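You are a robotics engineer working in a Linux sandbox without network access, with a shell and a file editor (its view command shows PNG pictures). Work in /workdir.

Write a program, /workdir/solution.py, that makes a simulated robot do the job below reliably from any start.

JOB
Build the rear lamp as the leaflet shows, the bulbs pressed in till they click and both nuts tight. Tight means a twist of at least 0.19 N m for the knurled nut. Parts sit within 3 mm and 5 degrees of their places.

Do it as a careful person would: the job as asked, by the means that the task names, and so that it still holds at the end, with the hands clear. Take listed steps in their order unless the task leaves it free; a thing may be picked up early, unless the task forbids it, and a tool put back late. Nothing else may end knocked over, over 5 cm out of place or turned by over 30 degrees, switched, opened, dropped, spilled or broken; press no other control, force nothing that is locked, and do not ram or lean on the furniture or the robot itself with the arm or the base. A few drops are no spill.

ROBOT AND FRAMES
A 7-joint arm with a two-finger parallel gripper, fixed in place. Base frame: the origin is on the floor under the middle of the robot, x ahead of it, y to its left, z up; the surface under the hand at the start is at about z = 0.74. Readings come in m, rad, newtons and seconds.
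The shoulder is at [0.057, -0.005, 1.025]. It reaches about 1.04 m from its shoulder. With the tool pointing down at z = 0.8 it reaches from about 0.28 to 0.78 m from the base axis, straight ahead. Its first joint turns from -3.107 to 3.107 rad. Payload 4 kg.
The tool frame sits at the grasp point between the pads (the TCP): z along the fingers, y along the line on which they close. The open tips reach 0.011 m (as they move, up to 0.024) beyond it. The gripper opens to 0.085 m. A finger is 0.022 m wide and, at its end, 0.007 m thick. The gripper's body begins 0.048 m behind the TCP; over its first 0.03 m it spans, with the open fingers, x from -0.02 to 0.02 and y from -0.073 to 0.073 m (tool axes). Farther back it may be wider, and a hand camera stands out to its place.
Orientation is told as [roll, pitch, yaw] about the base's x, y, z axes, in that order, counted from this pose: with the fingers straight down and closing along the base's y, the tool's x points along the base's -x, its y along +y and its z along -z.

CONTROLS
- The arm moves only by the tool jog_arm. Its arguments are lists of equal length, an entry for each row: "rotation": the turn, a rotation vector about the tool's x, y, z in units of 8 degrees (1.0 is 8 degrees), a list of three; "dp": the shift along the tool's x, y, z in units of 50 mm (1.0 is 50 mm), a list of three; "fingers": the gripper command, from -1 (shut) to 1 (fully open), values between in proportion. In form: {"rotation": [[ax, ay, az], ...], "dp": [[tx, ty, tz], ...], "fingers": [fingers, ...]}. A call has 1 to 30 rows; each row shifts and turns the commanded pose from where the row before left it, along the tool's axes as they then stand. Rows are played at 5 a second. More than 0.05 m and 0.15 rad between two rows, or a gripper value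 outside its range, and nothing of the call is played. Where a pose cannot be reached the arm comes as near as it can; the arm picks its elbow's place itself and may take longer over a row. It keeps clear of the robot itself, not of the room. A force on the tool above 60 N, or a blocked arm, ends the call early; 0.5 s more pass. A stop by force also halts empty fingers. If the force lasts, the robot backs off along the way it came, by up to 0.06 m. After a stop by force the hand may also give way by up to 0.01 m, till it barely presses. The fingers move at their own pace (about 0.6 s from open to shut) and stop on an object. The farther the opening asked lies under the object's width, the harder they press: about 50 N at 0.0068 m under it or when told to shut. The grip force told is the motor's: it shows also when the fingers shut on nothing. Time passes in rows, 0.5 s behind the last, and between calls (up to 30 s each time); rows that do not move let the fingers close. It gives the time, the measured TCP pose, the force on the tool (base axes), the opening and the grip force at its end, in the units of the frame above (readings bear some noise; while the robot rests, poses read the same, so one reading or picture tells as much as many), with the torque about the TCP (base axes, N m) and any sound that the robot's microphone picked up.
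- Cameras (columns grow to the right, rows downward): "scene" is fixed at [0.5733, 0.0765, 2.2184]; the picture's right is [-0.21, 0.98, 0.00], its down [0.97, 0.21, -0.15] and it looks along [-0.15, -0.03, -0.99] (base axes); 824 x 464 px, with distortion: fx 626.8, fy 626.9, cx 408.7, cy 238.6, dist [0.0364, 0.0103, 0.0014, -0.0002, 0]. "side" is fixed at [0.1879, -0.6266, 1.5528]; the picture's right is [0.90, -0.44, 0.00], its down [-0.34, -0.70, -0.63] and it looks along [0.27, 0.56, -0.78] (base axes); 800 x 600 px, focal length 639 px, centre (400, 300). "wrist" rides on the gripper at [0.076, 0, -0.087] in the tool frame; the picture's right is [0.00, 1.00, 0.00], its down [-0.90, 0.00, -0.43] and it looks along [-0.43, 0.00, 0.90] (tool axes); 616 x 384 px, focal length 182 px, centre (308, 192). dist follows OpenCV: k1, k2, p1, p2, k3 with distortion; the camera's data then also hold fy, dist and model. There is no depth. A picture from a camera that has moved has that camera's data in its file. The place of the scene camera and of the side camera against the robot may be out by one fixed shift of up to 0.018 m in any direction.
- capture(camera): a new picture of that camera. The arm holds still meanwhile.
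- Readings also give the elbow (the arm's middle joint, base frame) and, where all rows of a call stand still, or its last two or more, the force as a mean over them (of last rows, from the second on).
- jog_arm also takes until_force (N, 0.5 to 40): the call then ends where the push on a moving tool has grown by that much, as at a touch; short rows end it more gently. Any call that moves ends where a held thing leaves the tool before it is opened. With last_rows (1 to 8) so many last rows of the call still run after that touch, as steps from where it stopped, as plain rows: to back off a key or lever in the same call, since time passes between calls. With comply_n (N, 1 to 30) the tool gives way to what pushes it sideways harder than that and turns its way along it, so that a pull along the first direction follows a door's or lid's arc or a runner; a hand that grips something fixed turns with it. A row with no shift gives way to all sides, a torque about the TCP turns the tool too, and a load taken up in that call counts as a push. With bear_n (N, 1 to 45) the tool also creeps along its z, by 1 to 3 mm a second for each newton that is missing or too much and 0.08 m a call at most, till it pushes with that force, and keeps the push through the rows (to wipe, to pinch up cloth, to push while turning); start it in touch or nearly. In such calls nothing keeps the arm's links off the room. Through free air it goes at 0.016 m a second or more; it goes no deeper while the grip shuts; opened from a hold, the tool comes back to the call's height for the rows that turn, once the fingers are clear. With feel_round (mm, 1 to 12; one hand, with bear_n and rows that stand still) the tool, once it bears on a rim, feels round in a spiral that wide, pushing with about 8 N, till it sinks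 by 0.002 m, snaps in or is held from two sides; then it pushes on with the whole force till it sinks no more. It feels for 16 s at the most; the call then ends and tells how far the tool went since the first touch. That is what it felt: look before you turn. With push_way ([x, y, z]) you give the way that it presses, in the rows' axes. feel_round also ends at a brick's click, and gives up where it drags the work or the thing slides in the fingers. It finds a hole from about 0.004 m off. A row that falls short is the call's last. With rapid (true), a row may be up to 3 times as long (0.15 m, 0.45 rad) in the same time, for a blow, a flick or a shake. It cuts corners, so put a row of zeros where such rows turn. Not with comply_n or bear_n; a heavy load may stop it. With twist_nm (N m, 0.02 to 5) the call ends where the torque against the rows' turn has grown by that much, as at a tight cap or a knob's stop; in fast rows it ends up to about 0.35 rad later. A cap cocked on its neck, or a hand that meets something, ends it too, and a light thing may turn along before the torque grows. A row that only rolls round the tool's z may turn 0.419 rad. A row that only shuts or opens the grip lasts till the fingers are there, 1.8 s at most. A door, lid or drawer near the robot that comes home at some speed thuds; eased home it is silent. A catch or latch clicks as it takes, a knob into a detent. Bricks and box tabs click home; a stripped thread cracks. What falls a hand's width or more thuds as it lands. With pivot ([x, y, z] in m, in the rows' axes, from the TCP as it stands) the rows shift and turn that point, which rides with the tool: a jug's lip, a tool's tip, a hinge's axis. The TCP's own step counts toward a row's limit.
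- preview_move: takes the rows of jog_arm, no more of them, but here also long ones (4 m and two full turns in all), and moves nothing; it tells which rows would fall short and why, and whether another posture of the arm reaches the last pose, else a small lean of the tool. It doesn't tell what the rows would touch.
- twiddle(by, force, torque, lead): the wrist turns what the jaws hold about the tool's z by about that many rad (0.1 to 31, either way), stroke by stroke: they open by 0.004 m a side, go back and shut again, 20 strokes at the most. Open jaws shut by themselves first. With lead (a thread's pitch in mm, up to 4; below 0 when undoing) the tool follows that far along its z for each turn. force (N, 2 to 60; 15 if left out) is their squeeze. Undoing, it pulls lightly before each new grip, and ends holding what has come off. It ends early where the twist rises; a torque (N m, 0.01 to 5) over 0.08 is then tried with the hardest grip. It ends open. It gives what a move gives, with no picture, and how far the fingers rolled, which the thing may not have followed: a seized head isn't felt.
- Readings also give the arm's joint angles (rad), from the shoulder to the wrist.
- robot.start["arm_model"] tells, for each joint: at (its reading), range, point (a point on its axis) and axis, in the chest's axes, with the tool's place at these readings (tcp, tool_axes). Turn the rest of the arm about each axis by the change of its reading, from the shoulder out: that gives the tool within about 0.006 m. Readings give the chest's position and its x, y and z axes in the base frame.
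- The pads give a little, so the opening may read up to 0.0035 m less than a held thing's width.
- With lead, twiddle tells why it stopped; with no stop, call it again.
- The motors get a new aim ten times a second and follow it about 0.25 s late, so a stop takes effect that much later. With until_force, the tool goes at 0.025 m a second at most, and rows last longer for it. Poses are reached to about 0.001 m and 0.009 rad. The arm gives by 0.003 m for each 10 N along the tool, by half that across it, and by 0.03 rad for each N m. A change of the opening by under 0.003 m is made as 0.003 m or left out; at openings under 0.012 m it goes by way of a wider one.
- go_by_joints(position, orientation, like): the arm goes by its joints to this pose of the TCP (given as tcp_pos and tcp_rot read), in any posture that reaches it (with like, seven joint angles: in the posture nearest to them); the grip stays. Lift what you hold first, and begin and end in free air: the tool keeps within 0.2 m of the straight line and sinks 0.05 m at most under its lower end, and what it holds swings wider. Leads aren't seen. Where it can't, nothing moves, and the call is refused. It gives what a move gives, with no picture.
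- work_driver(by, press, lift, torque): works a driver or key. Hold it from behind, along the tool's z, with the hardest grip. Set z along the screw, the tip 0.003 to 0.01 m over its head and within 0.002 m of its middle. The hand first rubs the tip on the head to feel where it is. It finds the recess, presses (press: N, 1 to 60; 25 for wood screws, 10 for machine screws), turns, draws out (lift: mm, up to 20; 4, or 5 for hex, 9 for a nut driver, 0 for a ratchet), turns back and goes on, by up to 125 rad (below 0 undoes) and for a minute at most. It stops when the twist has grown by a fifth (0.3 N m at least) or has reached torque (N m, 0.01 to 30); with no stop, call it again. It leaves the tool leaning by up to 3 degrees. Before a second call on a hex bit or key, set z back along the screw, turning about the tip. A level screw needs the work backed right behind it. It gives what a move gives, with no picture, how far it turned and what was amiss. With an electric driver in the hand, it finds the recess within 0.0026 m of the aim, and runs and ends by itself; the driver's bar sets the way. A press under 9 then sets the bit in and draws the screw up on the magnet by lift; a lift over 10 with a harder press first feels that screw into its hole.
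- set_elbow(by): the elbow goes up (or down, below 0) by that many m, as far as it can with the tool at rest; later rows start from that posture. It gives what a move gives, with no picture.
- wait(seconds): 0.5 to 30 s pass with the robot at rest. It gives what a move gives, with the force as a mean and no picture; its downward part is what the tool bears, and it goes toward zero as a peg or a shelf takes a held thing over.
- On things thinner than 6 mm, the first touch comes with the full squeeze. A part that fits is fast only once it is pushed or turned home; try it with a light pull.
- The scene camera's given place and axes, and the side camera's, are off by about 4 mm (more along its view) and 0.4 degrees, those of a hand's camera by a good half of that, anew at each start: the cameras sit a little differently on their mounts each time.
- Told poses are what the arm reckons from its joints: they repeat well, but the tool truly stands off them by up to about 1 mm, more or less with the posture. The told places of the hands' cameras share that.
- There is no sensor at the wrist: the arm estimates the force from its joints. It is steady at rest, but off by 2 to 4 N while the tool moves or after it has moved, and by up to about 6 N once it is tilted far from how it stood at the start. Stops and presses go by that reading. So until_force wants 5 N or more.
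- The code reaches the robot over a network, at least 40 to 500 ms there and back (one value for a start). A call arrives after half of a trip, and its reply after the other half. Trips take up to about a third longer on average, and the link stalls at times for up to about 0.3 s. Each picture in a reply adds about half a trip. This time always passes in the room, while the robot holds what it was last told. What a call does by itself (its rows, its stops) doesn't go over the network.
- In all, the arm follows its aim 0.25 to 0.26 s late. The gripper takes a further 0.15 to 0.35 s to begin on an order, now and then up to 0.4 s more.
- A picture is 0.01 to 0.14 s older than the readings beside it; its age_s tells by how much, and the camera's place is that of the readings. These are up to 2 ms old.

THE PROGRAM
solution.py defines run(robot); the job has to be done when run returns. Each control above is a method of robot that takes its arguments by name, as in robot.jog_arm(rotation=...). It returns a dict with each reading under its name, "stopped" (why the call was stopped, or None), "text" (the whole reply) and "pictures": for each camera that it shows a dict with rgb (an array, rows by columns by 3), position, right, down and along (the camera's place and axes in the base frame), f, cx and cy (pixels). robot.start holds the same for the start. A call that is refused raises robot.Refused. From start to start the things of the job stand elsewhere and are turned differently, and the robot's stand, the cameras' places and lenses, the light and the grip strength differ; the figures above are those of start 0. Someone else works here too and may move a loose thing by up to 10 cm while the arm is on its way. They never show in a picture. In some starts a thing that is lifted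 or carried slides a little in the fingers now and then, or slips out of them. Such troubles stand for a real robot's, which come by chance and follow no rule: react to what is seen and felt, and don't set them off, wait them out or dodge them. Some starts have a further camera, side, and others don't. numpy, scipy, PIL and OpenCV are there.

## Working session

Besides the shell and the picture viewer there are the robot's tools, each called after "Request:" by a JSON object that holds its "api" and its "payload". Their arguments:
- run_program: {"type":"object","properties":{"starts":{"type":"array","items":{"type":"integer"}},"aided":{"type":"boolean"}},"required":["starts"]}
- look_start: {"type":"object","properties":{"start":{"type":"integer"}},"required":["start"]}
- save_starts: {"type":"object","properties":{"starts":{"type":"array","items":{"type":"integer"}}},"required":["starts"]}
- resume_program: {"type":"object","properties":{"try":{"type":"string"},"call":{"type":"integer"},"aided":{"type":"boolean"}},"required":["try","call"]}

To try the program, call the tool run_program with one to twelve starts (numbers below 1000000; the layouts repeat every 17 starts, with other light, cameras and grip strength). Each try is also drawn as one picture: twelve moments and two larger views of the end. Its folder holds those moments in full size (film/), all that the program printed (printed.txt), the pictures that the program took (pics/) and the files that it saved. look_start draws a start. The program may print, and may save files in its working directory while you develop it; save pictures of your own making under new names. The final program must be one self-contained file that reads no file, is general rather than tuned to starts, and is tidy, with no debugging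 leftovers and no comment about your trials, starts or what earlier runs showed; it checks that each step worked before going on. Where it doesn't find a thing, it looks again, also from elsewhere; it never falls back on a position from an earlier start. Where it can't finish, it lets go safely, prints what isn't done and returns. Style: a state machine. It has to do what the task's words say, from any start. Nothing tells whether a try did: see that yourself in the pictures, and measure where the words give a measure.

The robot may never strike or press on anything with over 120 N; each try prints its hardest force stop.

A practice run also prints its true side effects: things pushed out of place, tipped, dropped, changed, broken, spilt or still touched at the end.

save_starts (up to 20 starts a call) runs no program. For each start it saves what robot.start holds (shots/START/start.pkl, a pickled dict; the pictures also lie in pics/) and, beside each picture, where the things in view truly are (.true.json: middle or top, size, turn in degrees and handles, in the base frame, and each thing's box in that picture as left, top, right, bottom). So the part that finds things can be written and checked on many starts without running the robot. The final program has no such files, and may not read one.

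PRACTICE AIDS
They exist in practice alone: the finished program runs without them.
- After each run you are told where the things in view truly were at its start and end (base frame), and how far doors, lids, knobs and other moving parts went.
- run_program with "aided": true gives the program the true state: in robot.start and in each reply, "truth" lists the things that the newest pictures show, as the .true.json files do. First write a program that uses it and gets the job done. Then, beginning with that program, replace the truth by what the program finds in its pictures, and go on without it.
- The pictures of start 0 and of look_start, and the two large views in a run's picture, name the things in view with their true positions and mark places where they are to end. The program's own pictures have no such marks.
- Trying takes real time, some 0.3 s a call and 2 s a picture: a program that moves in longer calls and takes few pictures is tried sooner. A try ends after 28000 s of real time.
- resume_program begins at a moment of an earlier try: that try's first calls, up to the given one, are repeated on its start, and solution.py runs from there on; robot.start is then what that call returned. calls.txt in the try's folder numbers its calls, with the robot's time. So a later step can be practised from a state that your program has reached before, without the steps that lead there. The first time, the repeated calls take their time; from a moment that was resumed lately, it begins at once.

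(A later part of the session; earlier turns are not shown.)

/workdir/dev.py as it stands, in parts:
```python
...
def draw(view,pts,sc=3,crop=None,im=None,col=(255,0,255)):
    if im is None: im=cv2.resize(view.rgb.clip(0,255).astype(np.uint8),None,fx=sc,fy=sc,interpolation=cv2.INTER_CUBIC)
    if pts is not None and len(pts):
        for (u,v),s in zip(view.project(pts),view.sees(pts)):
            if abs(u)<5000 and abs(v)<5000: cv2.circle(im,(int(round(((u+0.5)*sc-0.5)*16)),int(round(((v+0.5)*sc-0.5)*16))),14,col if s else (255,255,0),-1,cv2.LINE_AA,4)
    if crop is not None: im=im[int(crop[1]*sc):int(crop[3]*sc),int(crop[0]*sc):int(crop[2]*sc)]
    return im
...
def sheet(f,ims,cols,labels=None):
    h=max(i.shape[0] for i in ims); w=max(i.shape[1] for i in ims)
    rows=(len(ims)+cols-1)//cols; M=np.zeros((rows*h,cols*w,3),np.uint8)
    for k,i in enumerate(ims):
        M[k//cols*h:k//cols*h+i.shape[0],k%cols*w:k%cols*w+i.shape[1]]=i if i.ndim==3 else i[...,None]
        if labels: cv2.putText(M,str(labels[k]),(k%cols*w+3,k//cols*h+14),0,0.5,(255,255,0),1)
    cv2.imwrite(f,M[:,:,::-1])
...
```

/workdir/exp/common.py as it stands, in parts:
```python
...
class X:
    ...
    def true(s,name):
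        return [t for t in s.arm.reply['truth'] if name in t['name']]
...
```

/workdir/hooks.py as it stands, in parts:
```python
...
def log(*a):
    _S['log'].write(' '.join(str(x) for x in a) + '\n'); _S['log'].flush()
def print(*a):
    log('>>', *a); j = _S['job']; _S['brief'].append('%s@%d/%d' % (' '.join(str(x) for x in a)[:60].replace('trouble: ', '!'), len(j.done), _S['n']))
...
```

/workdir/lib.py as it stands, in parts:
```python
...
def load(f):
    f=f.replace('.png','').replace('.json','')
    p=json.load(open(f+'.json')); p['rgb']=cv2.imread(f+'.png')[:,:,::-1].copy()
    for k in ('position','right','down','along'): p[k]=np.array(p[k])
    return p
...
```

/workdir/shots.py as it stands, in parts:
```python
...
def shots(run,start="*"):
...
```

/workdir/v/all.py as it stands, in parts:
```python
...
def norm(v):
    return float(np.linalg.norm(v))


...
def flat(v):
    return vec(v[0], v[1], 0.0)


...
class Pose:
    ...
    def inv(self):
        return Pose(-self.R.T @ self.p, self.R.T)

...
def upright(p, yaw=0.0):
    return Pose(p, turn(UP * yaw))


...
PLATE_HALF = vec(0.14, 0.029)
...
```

```bash
cd /workdir; python3 - <<'E'
from shots import *
ims=[];lab=[]
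for s,st in ((9,0),(1,0),(5,8),(8,8)):
    V=shots(19,s); v=[v for v in V if v.tag=='find wrist' and v.step==st][-1 if s==8 else 0]
    ims.append(draw(v,None,2,(150,0,470,260))); lab.append(s)
sheet('v/a.png',ims,2,lab)
E
```

```text
(no output)
```

View /workdir/v/a.png

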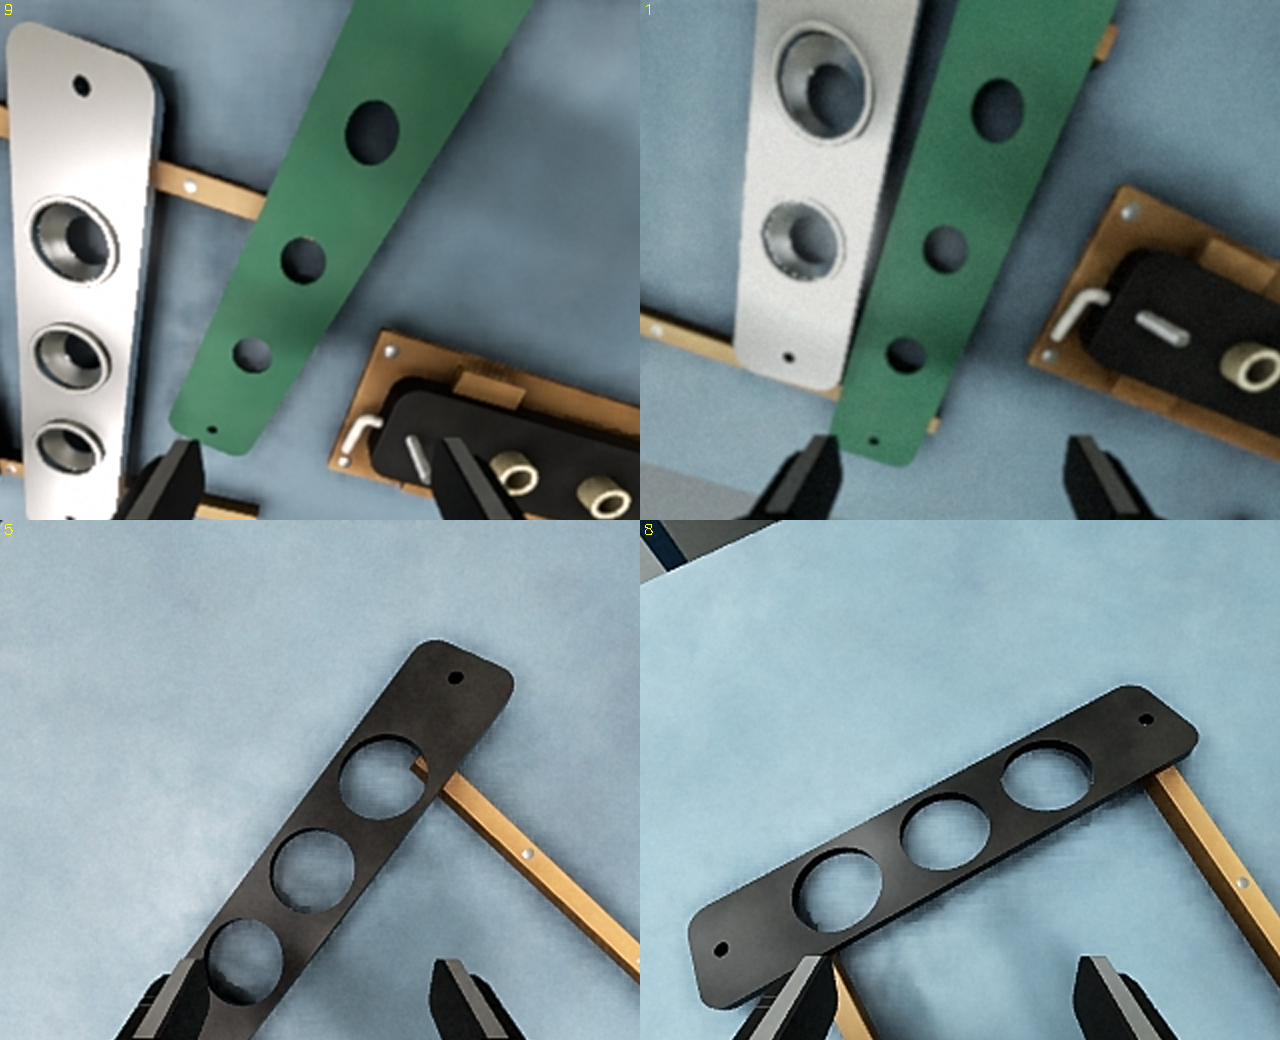

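```bash
cd /workdir; python3 - <<'E'
import re,glob,numpy as np
for d in sorted(glob.glob('runs/019_*')):
    prev=None; out=[]
    for l in open(d+'/log.txt'):
        m=re.match(r'\[(\w+)\] step (\d+) call (\d+) shot \d+ t=(\d+)',l)
        if m:
            st,step,t=m.group(1),m.group(2),m.group(4)
            if st=='take': prev=None; k=0
        m=re.match(r'\s+held was \[(.*?)\].*TRUE \[(.*?)\] (\d+)',l)
        if m:
            w=np.array(m.group(1).split(),float); true=w+np.array(m.group(2).split(),float)
            ref=w if prev is None else prev
            if np.linalg.norm(true-ref)>2.0: out.append(f'step{step} look{k} t{t} {(true-ref).round(1)} tilt{m.group(3)}')
            prev=true; k+=1
    print(d[9:],out)
E
grep -n -B8 -A14 "left the tool" runs/019_start12/log.txt | cut -c1-220;  grep -n -B6 -A8 "left the tool" runs/019_start3/log.txt | cut -c1-220
```

```text
start1 ['step3 look0 t430 [0.9 1.5 2.8] tilt1', 'step6 look0 t761 [-1.7  1.3  0.3] tilt1', 'step9 look0 t930 [ 1.  -1.9  0. ] tilt0']
start10 ['step1 look0 t185 [1.7 0.  1.1] tilt0', 'step3 look1 t478 [ 1.4 -0.3  1.6] tilt0']
start11 ['step6 look0 t702 [-2.   0.4 -1.1] tilt0']
start12 ['step1 look0 t165 [ 1.2 -0.1  9.7] tilt8', 'step3 look0 t581 [0.  0.3 2. ] tilt2', 'step3 look0 t641 [ 1.4 -0.6  1.8] tilt1', 'step6 look1 t907 [-2.5 -0.2  9.9] tilt0']
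start13 []
start2 ['step4 look0 t554 [ 0.4 -0.1  2.6] tilt3', 'step8 look6 t1003 [ 1.  -0.3  2.2] tilt5']
start3 ['step3 look0 t370 [-0.5 -1.2  1.6] tilt2']
start5 ['step4 look0 t534 [-0.1  0.4  2.2] tilt2', 'step8 look0 t817 [ 0.3 -0.1  4.1] tilt3']
start6 ['step0 look0 t88 [0.4 1.1 1.7] tilt0']
start7 ['step0 look0 t89 [-1.   1.8  1.2] tilt0']
start8 ['step0 look0 t89 [1.1 1.5 4.2] tilt4', 'step1 look0 t145 [ 1.5 -1.3  1.7] tilt0', 'step3 look0 t277 [ 0.9 -0.7  2.4] tilt4', 'step3 look1 t277 [2.3 0.2 2.2] tilt3']
start9 ['step1 look0 t342 [-2.5  1.5  2.2] tilt1', 'step4 look0 t638 [ 0.9 -0.1  2.1] tilt2']
274-[plan] step 6 call 516 shot 109 t=887 p=[ 0.311 -0.3    0.864] q=[-0.3  0.5  0.8  2.  -0.5  0.8  0.5]
275-    grasp 49 cost 0.00 risk 0.00 ease 0.92 pitch 0.00 w 0.046 rest None cpu 0.4
276-[take] step 6 call 516 shot 109 t=887 p=[ 0.311 -0.3    0.864] q=[-0.3  0.5  0.8  2.  -0.5  0.8  0.5]
277-      fit [-0.2 -0.1 -0.  -0.   0.1  0. ] share 0.82 n 63
278-      fit [-0.1  0.2 -0.  -0.1  0.1 -0. ] share 0.82 n 63
279-[bring] step 6 call 529 shot 111 t=907 p=[ 0.345 -0.337  0.803] q=[-0.7  0.6  0.3  1.9 -0.3  0.7  1.7]
280-      held was [-0.1  0.4 17.8] [-0.2  0.1  0.1] 28 t0 | [ 0.9 -0.9 -0.1] 26 t0 | [-3.2  0.3  0. ] 15 t0 | [-0.7 -0.2  0.8] 40 t2 pick 0 share 0.58 TRUE [-0.1 -0.2  0.2] 0
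281-      fit [-1.5  0.1  0.1 -0.   0.   0.6] share 0.52 n 38
282:      #536 jog_arm t=919 p=[0.4898, -0.0031, 0.8296] F=[-0.7, 0.7, -0.5] T=[-0.13, -0.16, 0.05] w=0.0452/5 stop='stopped in row 1: the held thing left the tool; the commanded pose is now the measured one' heard=None 
283-      held was [-0.3  0.5 17.8] [ 0.1 -0.1  0. ] 15 t0 | [ 2.2  0.1 -0. ] 11 t0 | [-3.3  0.2 -0. ] 11 t0 | [-0.3 -0.3  0.8] 16 t0 pick 0 share 0.32 TRUE [-2.4 -0.5 10.1] 0
284->> trouble: the red lens sits askew in the hand
285-[recover] step 6 call 537 shot 113 t=919 p=[ 0.49  -0.003  0.83 ] q=[ 0.6  0.7  0.9  1.9 -0.7  0.9 -0.9]
286-[lay_down] step 6 call 537 shot 113 t=919 p=[ 0.49  -0.003  0.83 ] q=[ 0.6  0.7  0.9  1.9 -0.7  0.9 -0.9]
287-      #539 jog_arm t=927 p=[0.345, -0.3365, 0.783] F=[-0.2, -0.1, -0.1] T=[-0.11, -0.24, -0.09] w=0.0452/17 stop='touch' heard=None 
288-[find] step 6 call 541 shot 113 t=930 p=[ 0.344 -0.336  0.843] q=[-0.7  0.6  0.3  1.8 -0.2  0.8  1.6]
289-    found red lens [ 0.3409 -0.3374  0.7536] tilt 0.00 [([0.341, -0.337, 0.756], 0)]
290-[plan] step 6 call 545 shot 114 t=936 p=[ 0.308 -0.294  0.864] q=[-0.3  0.5  0.7  2.  -0.5  0.8  0.5]
291-    grasp 49 cost 0.00 risk 0.00 ease 0.90 pitch 0.00 w 0.046 rest None cpu 0.3
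292-[take] step 6 call 545 shot 114 t=936 p=[ 0.308 -0.294  0.864] q=[-0.3  0.5  0.7  2.  -0.5  0.8  0.5]
293-      fit [-0.1  0.1 -0.  -0.   0.1 -0. ] share 0.78 n 59
294-      fit [-0.1  0.   0.  -0.1  0.1 -0. ] share 0.82 n 63
295->> trouble: the fingers did not close on the red lens
296-[recover] step 6 call 557 shot 116 t=954 p=[ 0.341 -0.337  0.774] q=[-0.7  0.7  0.2  1.9 -0.3  0.6  1.7]
237-[plan] step 8 call 426 shot 100 t=713 p=[0.115 0.63  0.864] q=[ 1.6  0.9  0.2  1.  -0.2  1.2  0.1]
238-    grasp 82 cost 0.00 risk 0.00 ease 1.00 pitch 0.00 w 0.058 rest None cpu 0.4
239-[take] step 8 call 426 shot 100 t=713 p=[0.115 0.63  0.864] q=[ 1.6  0.9  0.2  1.  -0.2  1.2  0.1]
240-      fit [0.3 0.7 0.2 0.  1.1 1. ] share 0.93 n 109
241-      fit [-0.1 -0.  -0.   1.5 -0.6 -0.3] share 0.87 n 89
242-[bring] step 8 call 436 shot 102 t=730 p=[0.095 0.664 0.804] q=[ 1.4  1.1 -0.3  0.8  0.3  1.2  2.3]
243:      #437 jog_arm t=732 p=[0.1556, 0.6323, 0.8159] F=[0.4, -2.0, 1.2] T=[0.26, 0.05, -0.12] w=0.0048/0 stop='stopped in row 7: the held thing left the tool; the commanded pose is now the measured one' heard=None 
244->> trouble: the part left the fingers
245-[recover] step 8 call 437 shot 102 t=732 p=[0.156 0.632 0.816] q=[ 1.4  1.  -0.1  1.   0.1  1.1  1.8]
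246-[find] step 8 call 439 shot 102 t=735 p=[0.156 0.632 0.866] q=[ 1.4  0.9 -0.2  0.9  0.1  1.3  1.8]
247-    found bezel [0.1567 0.6573 0.7573] tilt 0.00 [([0.157, 0.657, 0.757], 0)]
248-[plan] step 8 call 443 shot 103 t=742 p=[0.148 0.578 0.864] q=[ 1.6  0.8  0.3  1.2 -0.2  1.1  0.2]
249-    grasp 82 cost 0.00 risk 0.00 ease 1.00 pitch 0.00 w 0.058 rest None cpu 0.5
250-[take] step 8 call 443 shot 103 t=742 p=[0.148 0.578 0.864] q=[ 1.6  0.8  0.3  1.2 -0.2  1.1  0.2]
251-      fit [0.1 0.4 0.1 0.3 0.5 0.4] share 0.92 n 108
```

```bash
cd /workdir; grep -h "^>> " runs/019*/log.txt | grep -v -e trouble -e "not done" -e built -e stuck | sort | awk '{k=$2; $1=""; $2=""; a[k]=a[k] $0} END{for(k in a) print k, a[k]}' | sed 's/lens: //g; s/  */ /g'; grep -h -A3 "^\[check\]" runs/019_start1/log.txt | grep -v "^--" | cut -c1-150 | head -48
```

```text
reflector: [ 0.4 -0.2 0.5] [ 0.6 -0.9 0.3] [ 0.7 -0. 0.5] [-0.2 -0.3 1.8] [-0.2 -0.9 1.2] [-0.3 -0.4 0.7] [-0.4 -1.1 1. ] [-0.7 -0.1 2.1] [-1.1 -0.4 0.5] [-1.1 -0.9 0.9] [-1.4 -0.1 0.6]
bulb: [ 0.2 -0.2 -1.1] [-0. 0. -0.4] [-0. 0.1 0.2] [-0. 0.1 0.9] [-0. 0.3 0.7] [-0.1 0.2 0.3] [-0.1 0.4 1.3] [-0.1 0.4 1.5] [-0.1 0.6 1.8] [-0.2 0.3 0.5] [-0.3 0.1 0.4] [-0.3 0.5 1.8] [-0.3 -0. 1.2] [-0.4 0.2 1.7] [-0.5 0.1 0.4] [0.1 0.4 1.5] [0.2 0.5 1.3] [0.3 0. 0.6] [0.3 0.1 0.5] [0.3 0.5 1.5] [0.4 0.2 0.7] [0.5 0.1 0.6] [0.5 0.1 0.9] [0.7 0.1 0.5] not seen not seen not seen
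red [ 0.6 -0.1 -1.2] [-0. -0.4 0.6] [-0.1 0.1 1.5] [-0.1 -0.6 0.4] [-0.2 0.1 0.1] [-0.3 -0.1 0.7] [-0.4 0. 0.1] [1.1 0.2 0.6]
gasket: [ 0.2 -0.2 0.7] [ 0.3 -0.8 0.9] [ 0.4 -0.7 1. ] [-0.2 0.2 1.5] [-0.6 -0.5 0.8] [-0.7 -0.5 0.8] [-0.7 -0.6 0.9] [-0.7 -0.8 1.3] [-0.9 -0.6 1. ] [-1. -0. 0.8] [0.1 0.2 1.4] [0.5 0.2 0.9]
white [ 0.8 -0.1 2.2] [ 0.8 -0.5 2. ] [ 0.8 -0.6 2. ] [ 1. -0.1 2.3] [-0.1 -0. 1.8] [-0.1 -0.2 1.6] [-0.3 0.3 2. ]
nut: [ 0.1 0.3 -0.3] [ 0.2 -0.1 1.7] [ 0.4 0.2 -0.1] [ 0.4 0.7 -0.5] [-0.1 0. 1.3] [-0.2 0.1 0.9] [-0.3 -0. 2.6] [-0.4 0.5 1.6] [-0.5 0.1 -0.3] [0.1 0. 0.9] [0.3 0.3 0.8] [0.3 0.3 1.7]
bezel: [ 0.7 -0.3 1.2] [ 2.1 -1.4 1.3] [-0.5 -1. 0.4] [-0.6 0.1 0.3] [-1.6 -0.9 0.7] [0.5 0.9 1. ]
amber [ 0. -0.1 1.7] [ 0.3 -0.1 1.9] [ 0.3 -0.4 2.1] [-0.1 -0.2 2.3] [-0.2 0.1 2.4] [-0.3 -0.5 0. ] [-0.4 -0. -0.6] [0.2 0.6 2.2]
[check] step 0 call 88 shot 22 t=148 p=[0.475 0.361 0.852] q=[ 0.7  0.7 -0.   1.4  0.   1.  -1.5]
      fit [ 0.7 -0.4  0.1 -0.   0.  -0. ] share 0.90 n 166
      fit [-0.7 -0.8  1.3 -0.7  0.5 -1.3] share 0.79 n 120
>> gasket: [-0.7 -0.8  1.3]
[check] step 1 call 124 shot 30 t=204 p=[0.454 0.383 0.856] q=[ 0.7  0.7 -0.   1.4  0.   1.  -1.6]
      fit [ 0.5 -0.1  0.1  0.   0.   0.4] share 0.54 n 153
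      fit [-0.2 -0.9  1.2  4.   7.7  0.5] share 0.90 n 125
>> reflector: [-0.2 -0.9  1.2]
[check] step 2 call 170 shot 38 t=281 p=[0.409 0.427 0.876] q=[ 0.7  0.8 -0.3  1.3  0.3  1.1 -0.2]
      fit [-0.2 -0.   0.2  0.   0.   0.7] share 0.74 n 213
      fit [ 0.7  0.1  0.5 -1.3  7.5  0. ] share 0.63 n 42
>> bulb: [0.7 0.1 0.5]
[check] step 3 call 302 shot 64 t=533 p=[0.454 0.383 0.875] q=[ 0.7  0.7 -0.1  1.4  0.1  1.  -0. ]
      fit [ 0.1 -0.3  0.2  0.  -0.   0.7] share 0.72 n 171
      fit [-0.   0.1  0.9 -0.2  1.8 -0. ] share 0.61 n 40
>> bulb: [-0.   0.1  0.9]
[check] step 4 call 402 shot 87 t=675 p=[0.494 0.333 0.855] q=[ 0.7  0.8  0.   1.4  0.   1.  -0. ]
      fit [ 0.2 -0.3  0.2  0.  -0.  -0.5] share 0.72 n 141
      fit [ 0.4  0.2  0.7 -6.6  0.6  0. ] share 0.66 n 44
>> bulb: [0.4 0.2 0.7]
[check] step 5 call 440 shot 98 t=738 p=[0.415 0.422 0.881] q=[ 1.1  0.8  0.6  1.4 -0.7  1.2 -1.1]
      fit [-0.3 -1.2  0.2  0.  -0.  -0.4] share 0.71 n 104
      fit [ -0.4  -0.   -0.6   2.1 -10.5   0. ] share 0.81 n 62
>> amber lens: [-0.4 -0.  -0.6]
[check] step 6 call 473 shot 106 t=784 p=[0.451 0.384 0.876] q=[ 1.5  1.   1.   1.4 -0.4  1.1 -1.4]
      fit [-0.3 -1.2  0.1 -0.   0.   0.6] share 0.63 n 84
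      fit [ -0.4   0.    0.1  -0.5 -12.1  -0.1] share 0.68 n 46
>> red lens: [-0.4  0.   0.1]
[check] step 7 call 508 shot 117 t=839 p=[0.496 0.34  0.876] q=[0.8 0.7 0.1 1.4 0.2 1.  1.5]
      fit [-0.8 -1.8  0.2  0.   0.   0.7] share 0.75 n 80
      fit [ 1.  -0.1  2.3  2.  11.4 -0. ] share 0.92 n 71
>> white lens: [ 1.  -0.1  2.3]
[check] step 8 call 542 shot 125 t=902 p=[0.474 0.361 0.869] q=[ 1.1  0.8  0.8  1.4 -0.6  1.2 -1.1]
      fit [-0.3  0.2  0.   0.   0.   0.5] share 0.29 n 17
      fit [-0.5 -1.   0.4  3.6 -0.5  3.6] share 0.80 n 116
>> bezel: [-0.5 -1.   0.4]
[check] step 9 call 581 shot 133 t=1118 p=[0.364 0.471 0.89 ] q=[ 1.4  0.8  0.7  1.3 -0.5  1.2 -2.9]
      fit [-0.1 -1.1  0.1  0.   0.   2. ] share 0.59 n 60
      fit [ 0.2 -0.1  1.7 -3.7  1.5  0. ] share 0.72 n 43
>> nut: [ 0.2 -0.1  1.7]
[check] step 10 call 618 shot 141 t=1330 p=[0.541 0.293 0.892] q=[ 0.8  0.8  0.5  1.3 -0.4  1.2 -2. ]
      fit [-0.  -1.1  0.   0.   0.   0.8] share 0.35 n 15
      fit [-0.3 -0.   2.6 -4.  -4.2 -0. ] share 0.88 n 53
>> nut: [-0.3 -0.   2.6]
```

```bash
cd /workdir; awk '/^\[run_down\] step 9/{f=1} f' runs/019_start2/log.txt | grep -e twiddle -e "^\[t" | cut -c1-330; tail -12 runs/019_start2/calls.txt | cut -c1-200
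```

```text
      #646 twiddle t=1162 p=[0.3632, 0.541, 0.8284] F=[-1.5, -0.3, -0.3] T=[-0.08, -0.35, 0.03] w=0.0381/0 stop='' heard=None 17.104
      #647 twiddle t=1235 p=[0.3637, 0.5415, 0.8267] F=[-0.6, -0.1, -0.3] T=[0.1, -0.14, -0.02] w=0.0381/0 stop='' heard=None 15.533
      #648 twiddle t=1259 p=[0.3634, 0.5413, 0.8262] F=[-1.8, 0.7, -1.1] T=[-0.11, -0.25, 0.09] w=0.0381/0 stop='' heard=None 2.356
[take] step 10 call 658 shot 140 t=1273 p=[0.586 0.14  0.863] q=[ 0.2  0.7 -0.   1.4  0.   1.  -0. ]
      #709 twiddle t=1414 p=[0.54, 0.3648, 0.8281] F=[-0.8, 0.1, -0.4] T=[-0.05, -0.2, 0.06] w=0.0381/0 stop='' heard=None 16.93
      #710 twiddle t=1486 p=[0.5403, 0.3645, 0.8262] F=[-1.2, 0.2, 0.5] T=[-0.01, -0.29, 0.06] w=0.0381/0 stop='' heard=None 15.708
      #711 twiddle t=1510 p=[0.5403, 0.3646, 0.8264] F=[-1.0, -0.2, -1.0] T=[0.07, -0.37, 0.09] w=0.0381/0 stop='' heard=None 2.356
[tighten] step 11 call 715 shot 149 t=1514 p=[0.541 0.364 0.886] q=[ 0.8  0.9  0.4  1.1 -0.4  1.3 -2.2]
      #720 twiddle t=1566 p=[0.5399, 0.3644, 0.8237] F=[-1.2, 0.5, 0.9] T=[-0.08, -0.37, 0.14] w=0.0385/0 stop='it turns too hard, or the strokes slip, at about 0.34 N m' heard=None 3.56
      #726 twiddle t=1596 p=[0.363, 0.5417, 0.8256] F=[-1.2, 0.2, -0.5] T=[-0.07, -0.32, 0.1] w=0.0392/0 stop='the twist at the wrist rose to the torque asked for' heard=None 2.443
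      #732 twiddle t=1666 p=[0.54, 0.3648, 0.8243] F=[-1.9, -0.3, -0.9] T=[0.09, -0.41, 0.02] w=0.0392/0 stop='the twist at the wrist rose to the torque asked for' heard=None 9.652
      #739 twiddle t=1689 p=[0.3636, 0.5416, 0.8247] F=[-1.9, 0.3, -0.4] T=[-0.03, -0.41, 0.04] w=0.0381/0 stop='the twist at the wrist rose to the torque asked for' heard=None 0.175
      #748 twiddle t=1715 p=[0.5406, 0.3649, 0.8247] F=[0.1, 0.1, -2.0] T=[-0.08, 0.05, 0.07] w=0.0392/0 stop='the twist at the wrist rose to the torque asked for' heard=None 0.209
      #754 twiddle t=1738 p=[0.3635, 0.5413, 0.825] F=[-1.4, 0.6, -0.5] T=[0.01, -0.24, 0.09] w=0.0392/0 stop='the twist at the wrist rose to the torque asked for' heard=None 0.367
      #760 twiddle t=1818 p=[0.5402, 0.3644, 0.8234] F=[-1.5, -0.1, 0.3] T=[-0.04, -0.29, 0.09] w=0.0392/0 stop='' heard=None 13.998
      #761 twiddle t=1830 p=[0.5399, 0.3648, 0.8235] F=[-0.7, 0.3, -0.5] T=[0.11, -0.21, 0.07] w=0.0385/0 stop='the twist at the wrist rose to the torque asked for' heard=None 0.017
      #770 twiddle t=1866 p=[0.3626, 0.5411, 0.8246] F=[-1.3, 0.6, 0.6] T=[-0.02, -0.35, -0.03] w=0.0385/0 stop='the twist at the wrist rose to the torque asked for' heard=None 0.995
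763 1832.4 s jog_arm
764 1836.8 s jog_arm
765 1839.2 s jog_arm
766 1840.5 s jog_arm
767 1841.7 s jog_arm
768 1842.9 s jog_arm
769 1844.0 s jog_arm
770 1866.5 s twiddle
771 1867.9 s jog_arm
772 1869.5 s jog_arm
773 1870.5 s jog_arm
774 1872.7 s jog_arm
```

```bash
cd /workdir; awk '/^\[find\] step 0/{f=1} /^\[check\] step 0/{f=0} f' runs/019_start1/log.txt | cut -c1-230 | head -40;  python3 - <<'E'
from shots import *
V=shots(19,1); idx=[i for i,v in enumerate(V) if v.step==0 and v.tag in('take wrist','find wrist')]; print(idx)
sheet('v/a.png',[draw(V[i],None,2,(150,40,470,300)) for i in idx],3,[f'{i} {V[i].tag}' for i in idx])
E
```

```text
[find] step 0 call 25 shot 10 t=60 p=[0.494 0.337 0.854] q=[ 0.2  0.9 -0.9  1.4  0.7  1.2  1.2]
    found gasket [0.2843 0.537  0.7563] tilt 0.00 [([0.283, 0.537, 0.756], 0)]
[plan] step 0 call 31 shot 13 t=74 p=[0.264 0.482 0.863] q=[ 0.8  0.8 -0.6  1.5  0.4  1.  -0.3]
    grasp 25 cost 0.70 risk 3.91 ease 1.00 pitch 0.00 w 0.058 rest None cpu 0.5
[take] step 0 call 31 shot 13 t=74 p=[0.264 0.482 0.863] q=[ 0.8  0.8 -0.6  1.5  0.4  1.  -0.3]
      fit [-0.4  1.1  0.5  0.5 -1.7 -3. ] share 0.73 n 81
>> trouble: something is in the way beside the gasket
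[recover] step 0 call 36 shot 14 t=82 p=[0.327 0.58  0.775] q=[ 1.   1.1 -0.4  1.   0.4  1.1 -0.6]
[find] step 0 call 38 shot 14 t=84 p=[0.325 0.579 0.823] q=[ 1.   1.  -0.4  1.   0.4  1.2 -0.6]
    found gasket [0.2839 0.5372 0.7563] tilt 0.00 [([0.283, 0.537, 0.756], 0)]
[plan] step 0 call 42 shot 15 t=88 p=[0.263 0.485 0.863] q=[ 0.9  0.8 -0.6  1.5  0.4  1.  -0.3]
    grasp 5 cost 0.70 risk 3.80 ease 1.00 pitch 0.20 w 0.058 rest None cpu 0.5
[take] step 0 call 42 shot 15 t=88 p=[0.263 0.485 0.863] q=[ 0.9  0.8 -0.6  1.5  0.4  1.  -0.3]
      fit [ 0.2  0.9  0.9  0.4 -2.2 -1.8] share 0.88 n 134
      fit [ 0.  -0.1  0.2  0.9  0.5  0.3] share 0.88 n 99
      #54 jog_arm t=102 p=[0.3083, 0.564, 0.7839] F=[1.4, 0.9, 2.7] T=[-0.18, 0.24, 0.0] w=0.0000/50 stop='stopped in row 1: the held thing left the tool; the commanded pose is now the measured one' heard=None 
>> trouble: the fingers did not close on the gasket
[recover] step 0 call 54 shot 17 t=102 p=[0.308 0.564 0.784] q=[ 1.   1.2 -0.4  0.8  0.3  1.4 -0.5]
      #55 jog_arm t=102 p=[0.3085, 0.5633, 0.8177] F=[-0.1, 1.5, -0.7] T=[-0.17, 0.06, 0.04] w=0.0000/48 stop='stopped in row 3: the held thing left the tool; the commanded pose is now the measured one' heard=None 
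[find] step 0 call 55 shot 17 t=102 p=[0.308 0.563 0.818] q=[ 1.   1.1 -0.4  0.8  0.3  1.4 -0.5]
    found gasket [0.2727 0.5475 0.7563] tilt 0.00 [([0.272, 0.548, 0.756], 0)]
[plan] step 0 call 60 shot 18 t=108 p=[0.262 0.486 0.864] q=[ 0.9  0.8 -0.5  1.5  0.4  1.  -0.3]
    grasp 1 cost 0.30 risk 0.00 ease 1.00 pitch 0.00 w 0.058 rest None cpu 0.5
[take] step 0 call 60 shot 18 t=108 p=[0.262 0.486 0.864] q=[ 0.9  0.8 -0.5  1.5  0.4  1.  -0.3]
      fit [-0.5  0.3  0.2  0.1 -1.7  1. ] share 0.76 n 91
      fit [ 0.1  0.1  0.3 -1.  -2.4 -0.4] share 0.81 n 88
[bring] step 0 call 73 shot 20 t=123 p=[0.293 0.57  0.803] q=[ 1.   1.  -0.4  1.1  0.4  1.1 -0.6]
      held was [-30.5   0.4  16.5] [-0.5 -0.4  0.5] 78 t0 | [ 0.  -0.4  0.3] 69 t0 | [-0.5 -0.5  0.5] 74 t0 | [-0.5 -0.4  0.8] 77 t0 pick 0 share 0.83 TRUE [-0.6  0.7  0.4] 0
      fit [ 0.3 -0.2  0.   0.   0.   0.2] share 0.89 n 96
      held was [-31.   -0.1  17. ] [-0.3  0.2 -0.1] 81 t0 | [2.4 0.3 0.2] 41 t0 | [-0.5  0.2  0. ] 78 t0 | [-0.3  0.1 -0.2] 82 t0 pick 0 share 0.86 TRUE [-0.4  0.9  0.6] 0
    lined up [   0.4   -0.4   39.6 -124.6    0.1   40.2]
[insert] step 0 call 84 shot 22 t=138 p=[0.476 0.36  0.83 ] q=[ 0.7  0.8 -0.1  1.4  0.   0.9 -1.5]
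      #86 jog_arm t=145 p=[0.4753, 0.3602, 0.7918] F=[-0.5, 1.3, 2.0] T=[-0.36, 0.14, 0.06] w=0.0581/62 stop='touch' heard=None 
[12, 13, 14, 15, 16, 17, 18, 19]
```

View /workdir/v/a.png

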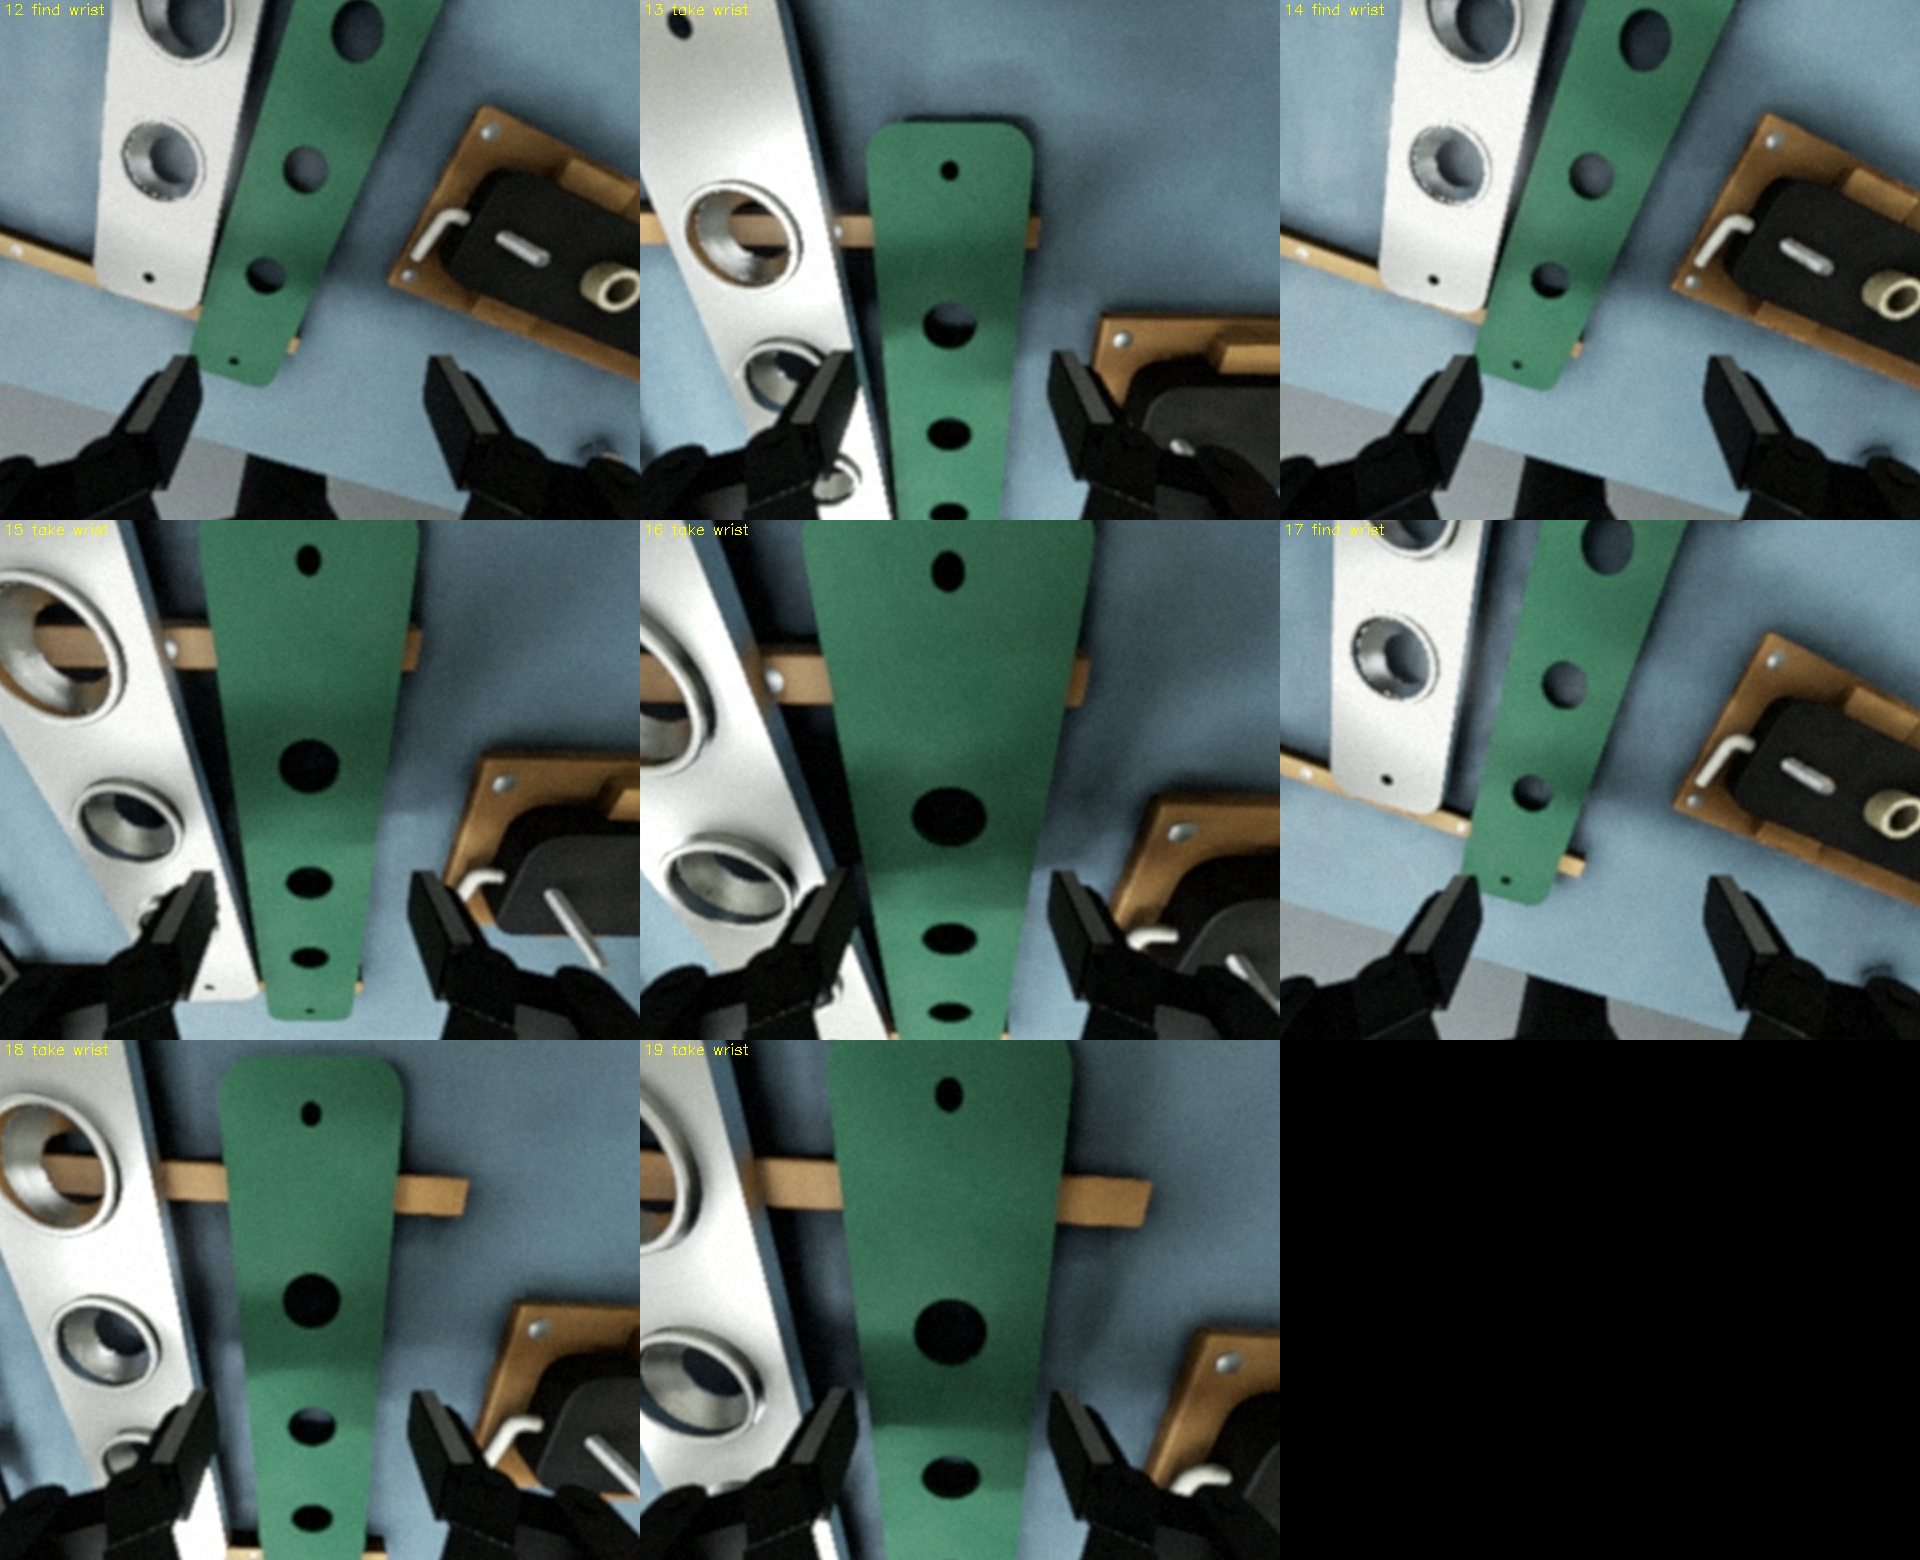

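```bash
cd /workdir; python3 - <<'E'
import json,glob
from dev import *
for s in range(17):
    T=json.load(open(glob.glob(f'/workdir/shots/{s}/pics/*scene.true.json')[0]))
    T=T if isinstance(T,list) else T.get('things',T)
    P={t['name'].split()[-1]:upright(t['centre'],math.radians(t.get('turn',t.get('yaw')))) for t in T if t['name'].split()[-1] in('bezel','gasket','reflector')}
    if len(P)<3: print(s,'hidden',list(P)); continue
    def gap(a,b,x):
        best=1
        for side in(1,-1):
            for dx in(-0.011,0.011):
                p=P[b].inv()(P[a]((x+dx,side*0.029,0))); d=np.maximum(abs(p[:2])-PLATE_HALF,0); best=min(best,norm(d))
        return round(best*1000)
    print(s,'gasket',[gap('gasket','reflector',x) for x in(-0.06,-0.031,0,0.031,0.06)],'reflector',[gap('reflector','bezel',x) for x in(-0.06,-0.031,0,0.031,0.06)], 'bezel dist %.2f'%norm(flat(P['bezel'].p)-(0.057,0,0)))
E
```

```text
0 gasket [34, 39, 45, 51, 57] reflector [69, 65, 61, 56, 52] bezel dist 0.66
1 gasket [3, 6, 8, 10, 12] reflector [65, 68, 71, 75, 78] bezel dist 0.68
2 gasket [48, 47, 46, 44, 43] reflector [49, 45, 40, 35, 30] bezel dist 0.75
3 gasket [35, 38, 42, 46, 49] reflector [23, 24, 24, 25, 25] bezel dist 0.69
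4 gasket [229, 225, 220, 216, 212] reflector [115, 116, 117, 118, 119] bezel dist 0.56
5 gasket [25, 27, 28, 30, 32] reflector [61, 64, 67, 69, 72] bezel dist 0.81
6 gasket [37, 36, 36, 35, 35] reflector [40, 41, 42, 43, 44] bezel dist 0.71
7 gasket [31, 30, 29, 29, 28] reflector [26, 27, 28, 29, 30] bezel dist 0.72
8 gasket [43, 42, 41, 40, 39] reflector [72, 72, 73, 74, 74] bezel dist 0.93
9 gasket [33, 39, 46, 53, 60] reflector [26, 30, 34, 39, 43] bezel dist 0.57
10 gasket [53, 49, 45, 40, 36] reflector [60, 58, 55, 52, 50] bezel dist 0.93
11 gasket [40, 40, 39, 39, 38] reflector [47, 53, 59, 65, 70] bezel dist 0.66
12 gasket [50, 49, 48, 47, 46] reflector [40, 39, 37, 36, 34] bezel dist 0.58
13 gasket [58, 57, 57, 56, 56] reflector [49, 51, 53, 56, 58] bezel dist 0.82
14 gasket [42, 44, 47, 50, 52] reflector [54, 56, 58, 60, 62] bezel dist 0.62
15 gasket [30, 34, 38, 43, 47] reflector [37, 36, 35, 34, 33] bezel dist 0.75
16 gasket [26, 25, 24, 23, 22] reflector [47, 48, 48, 49, 49] bezel dist 0.71
```

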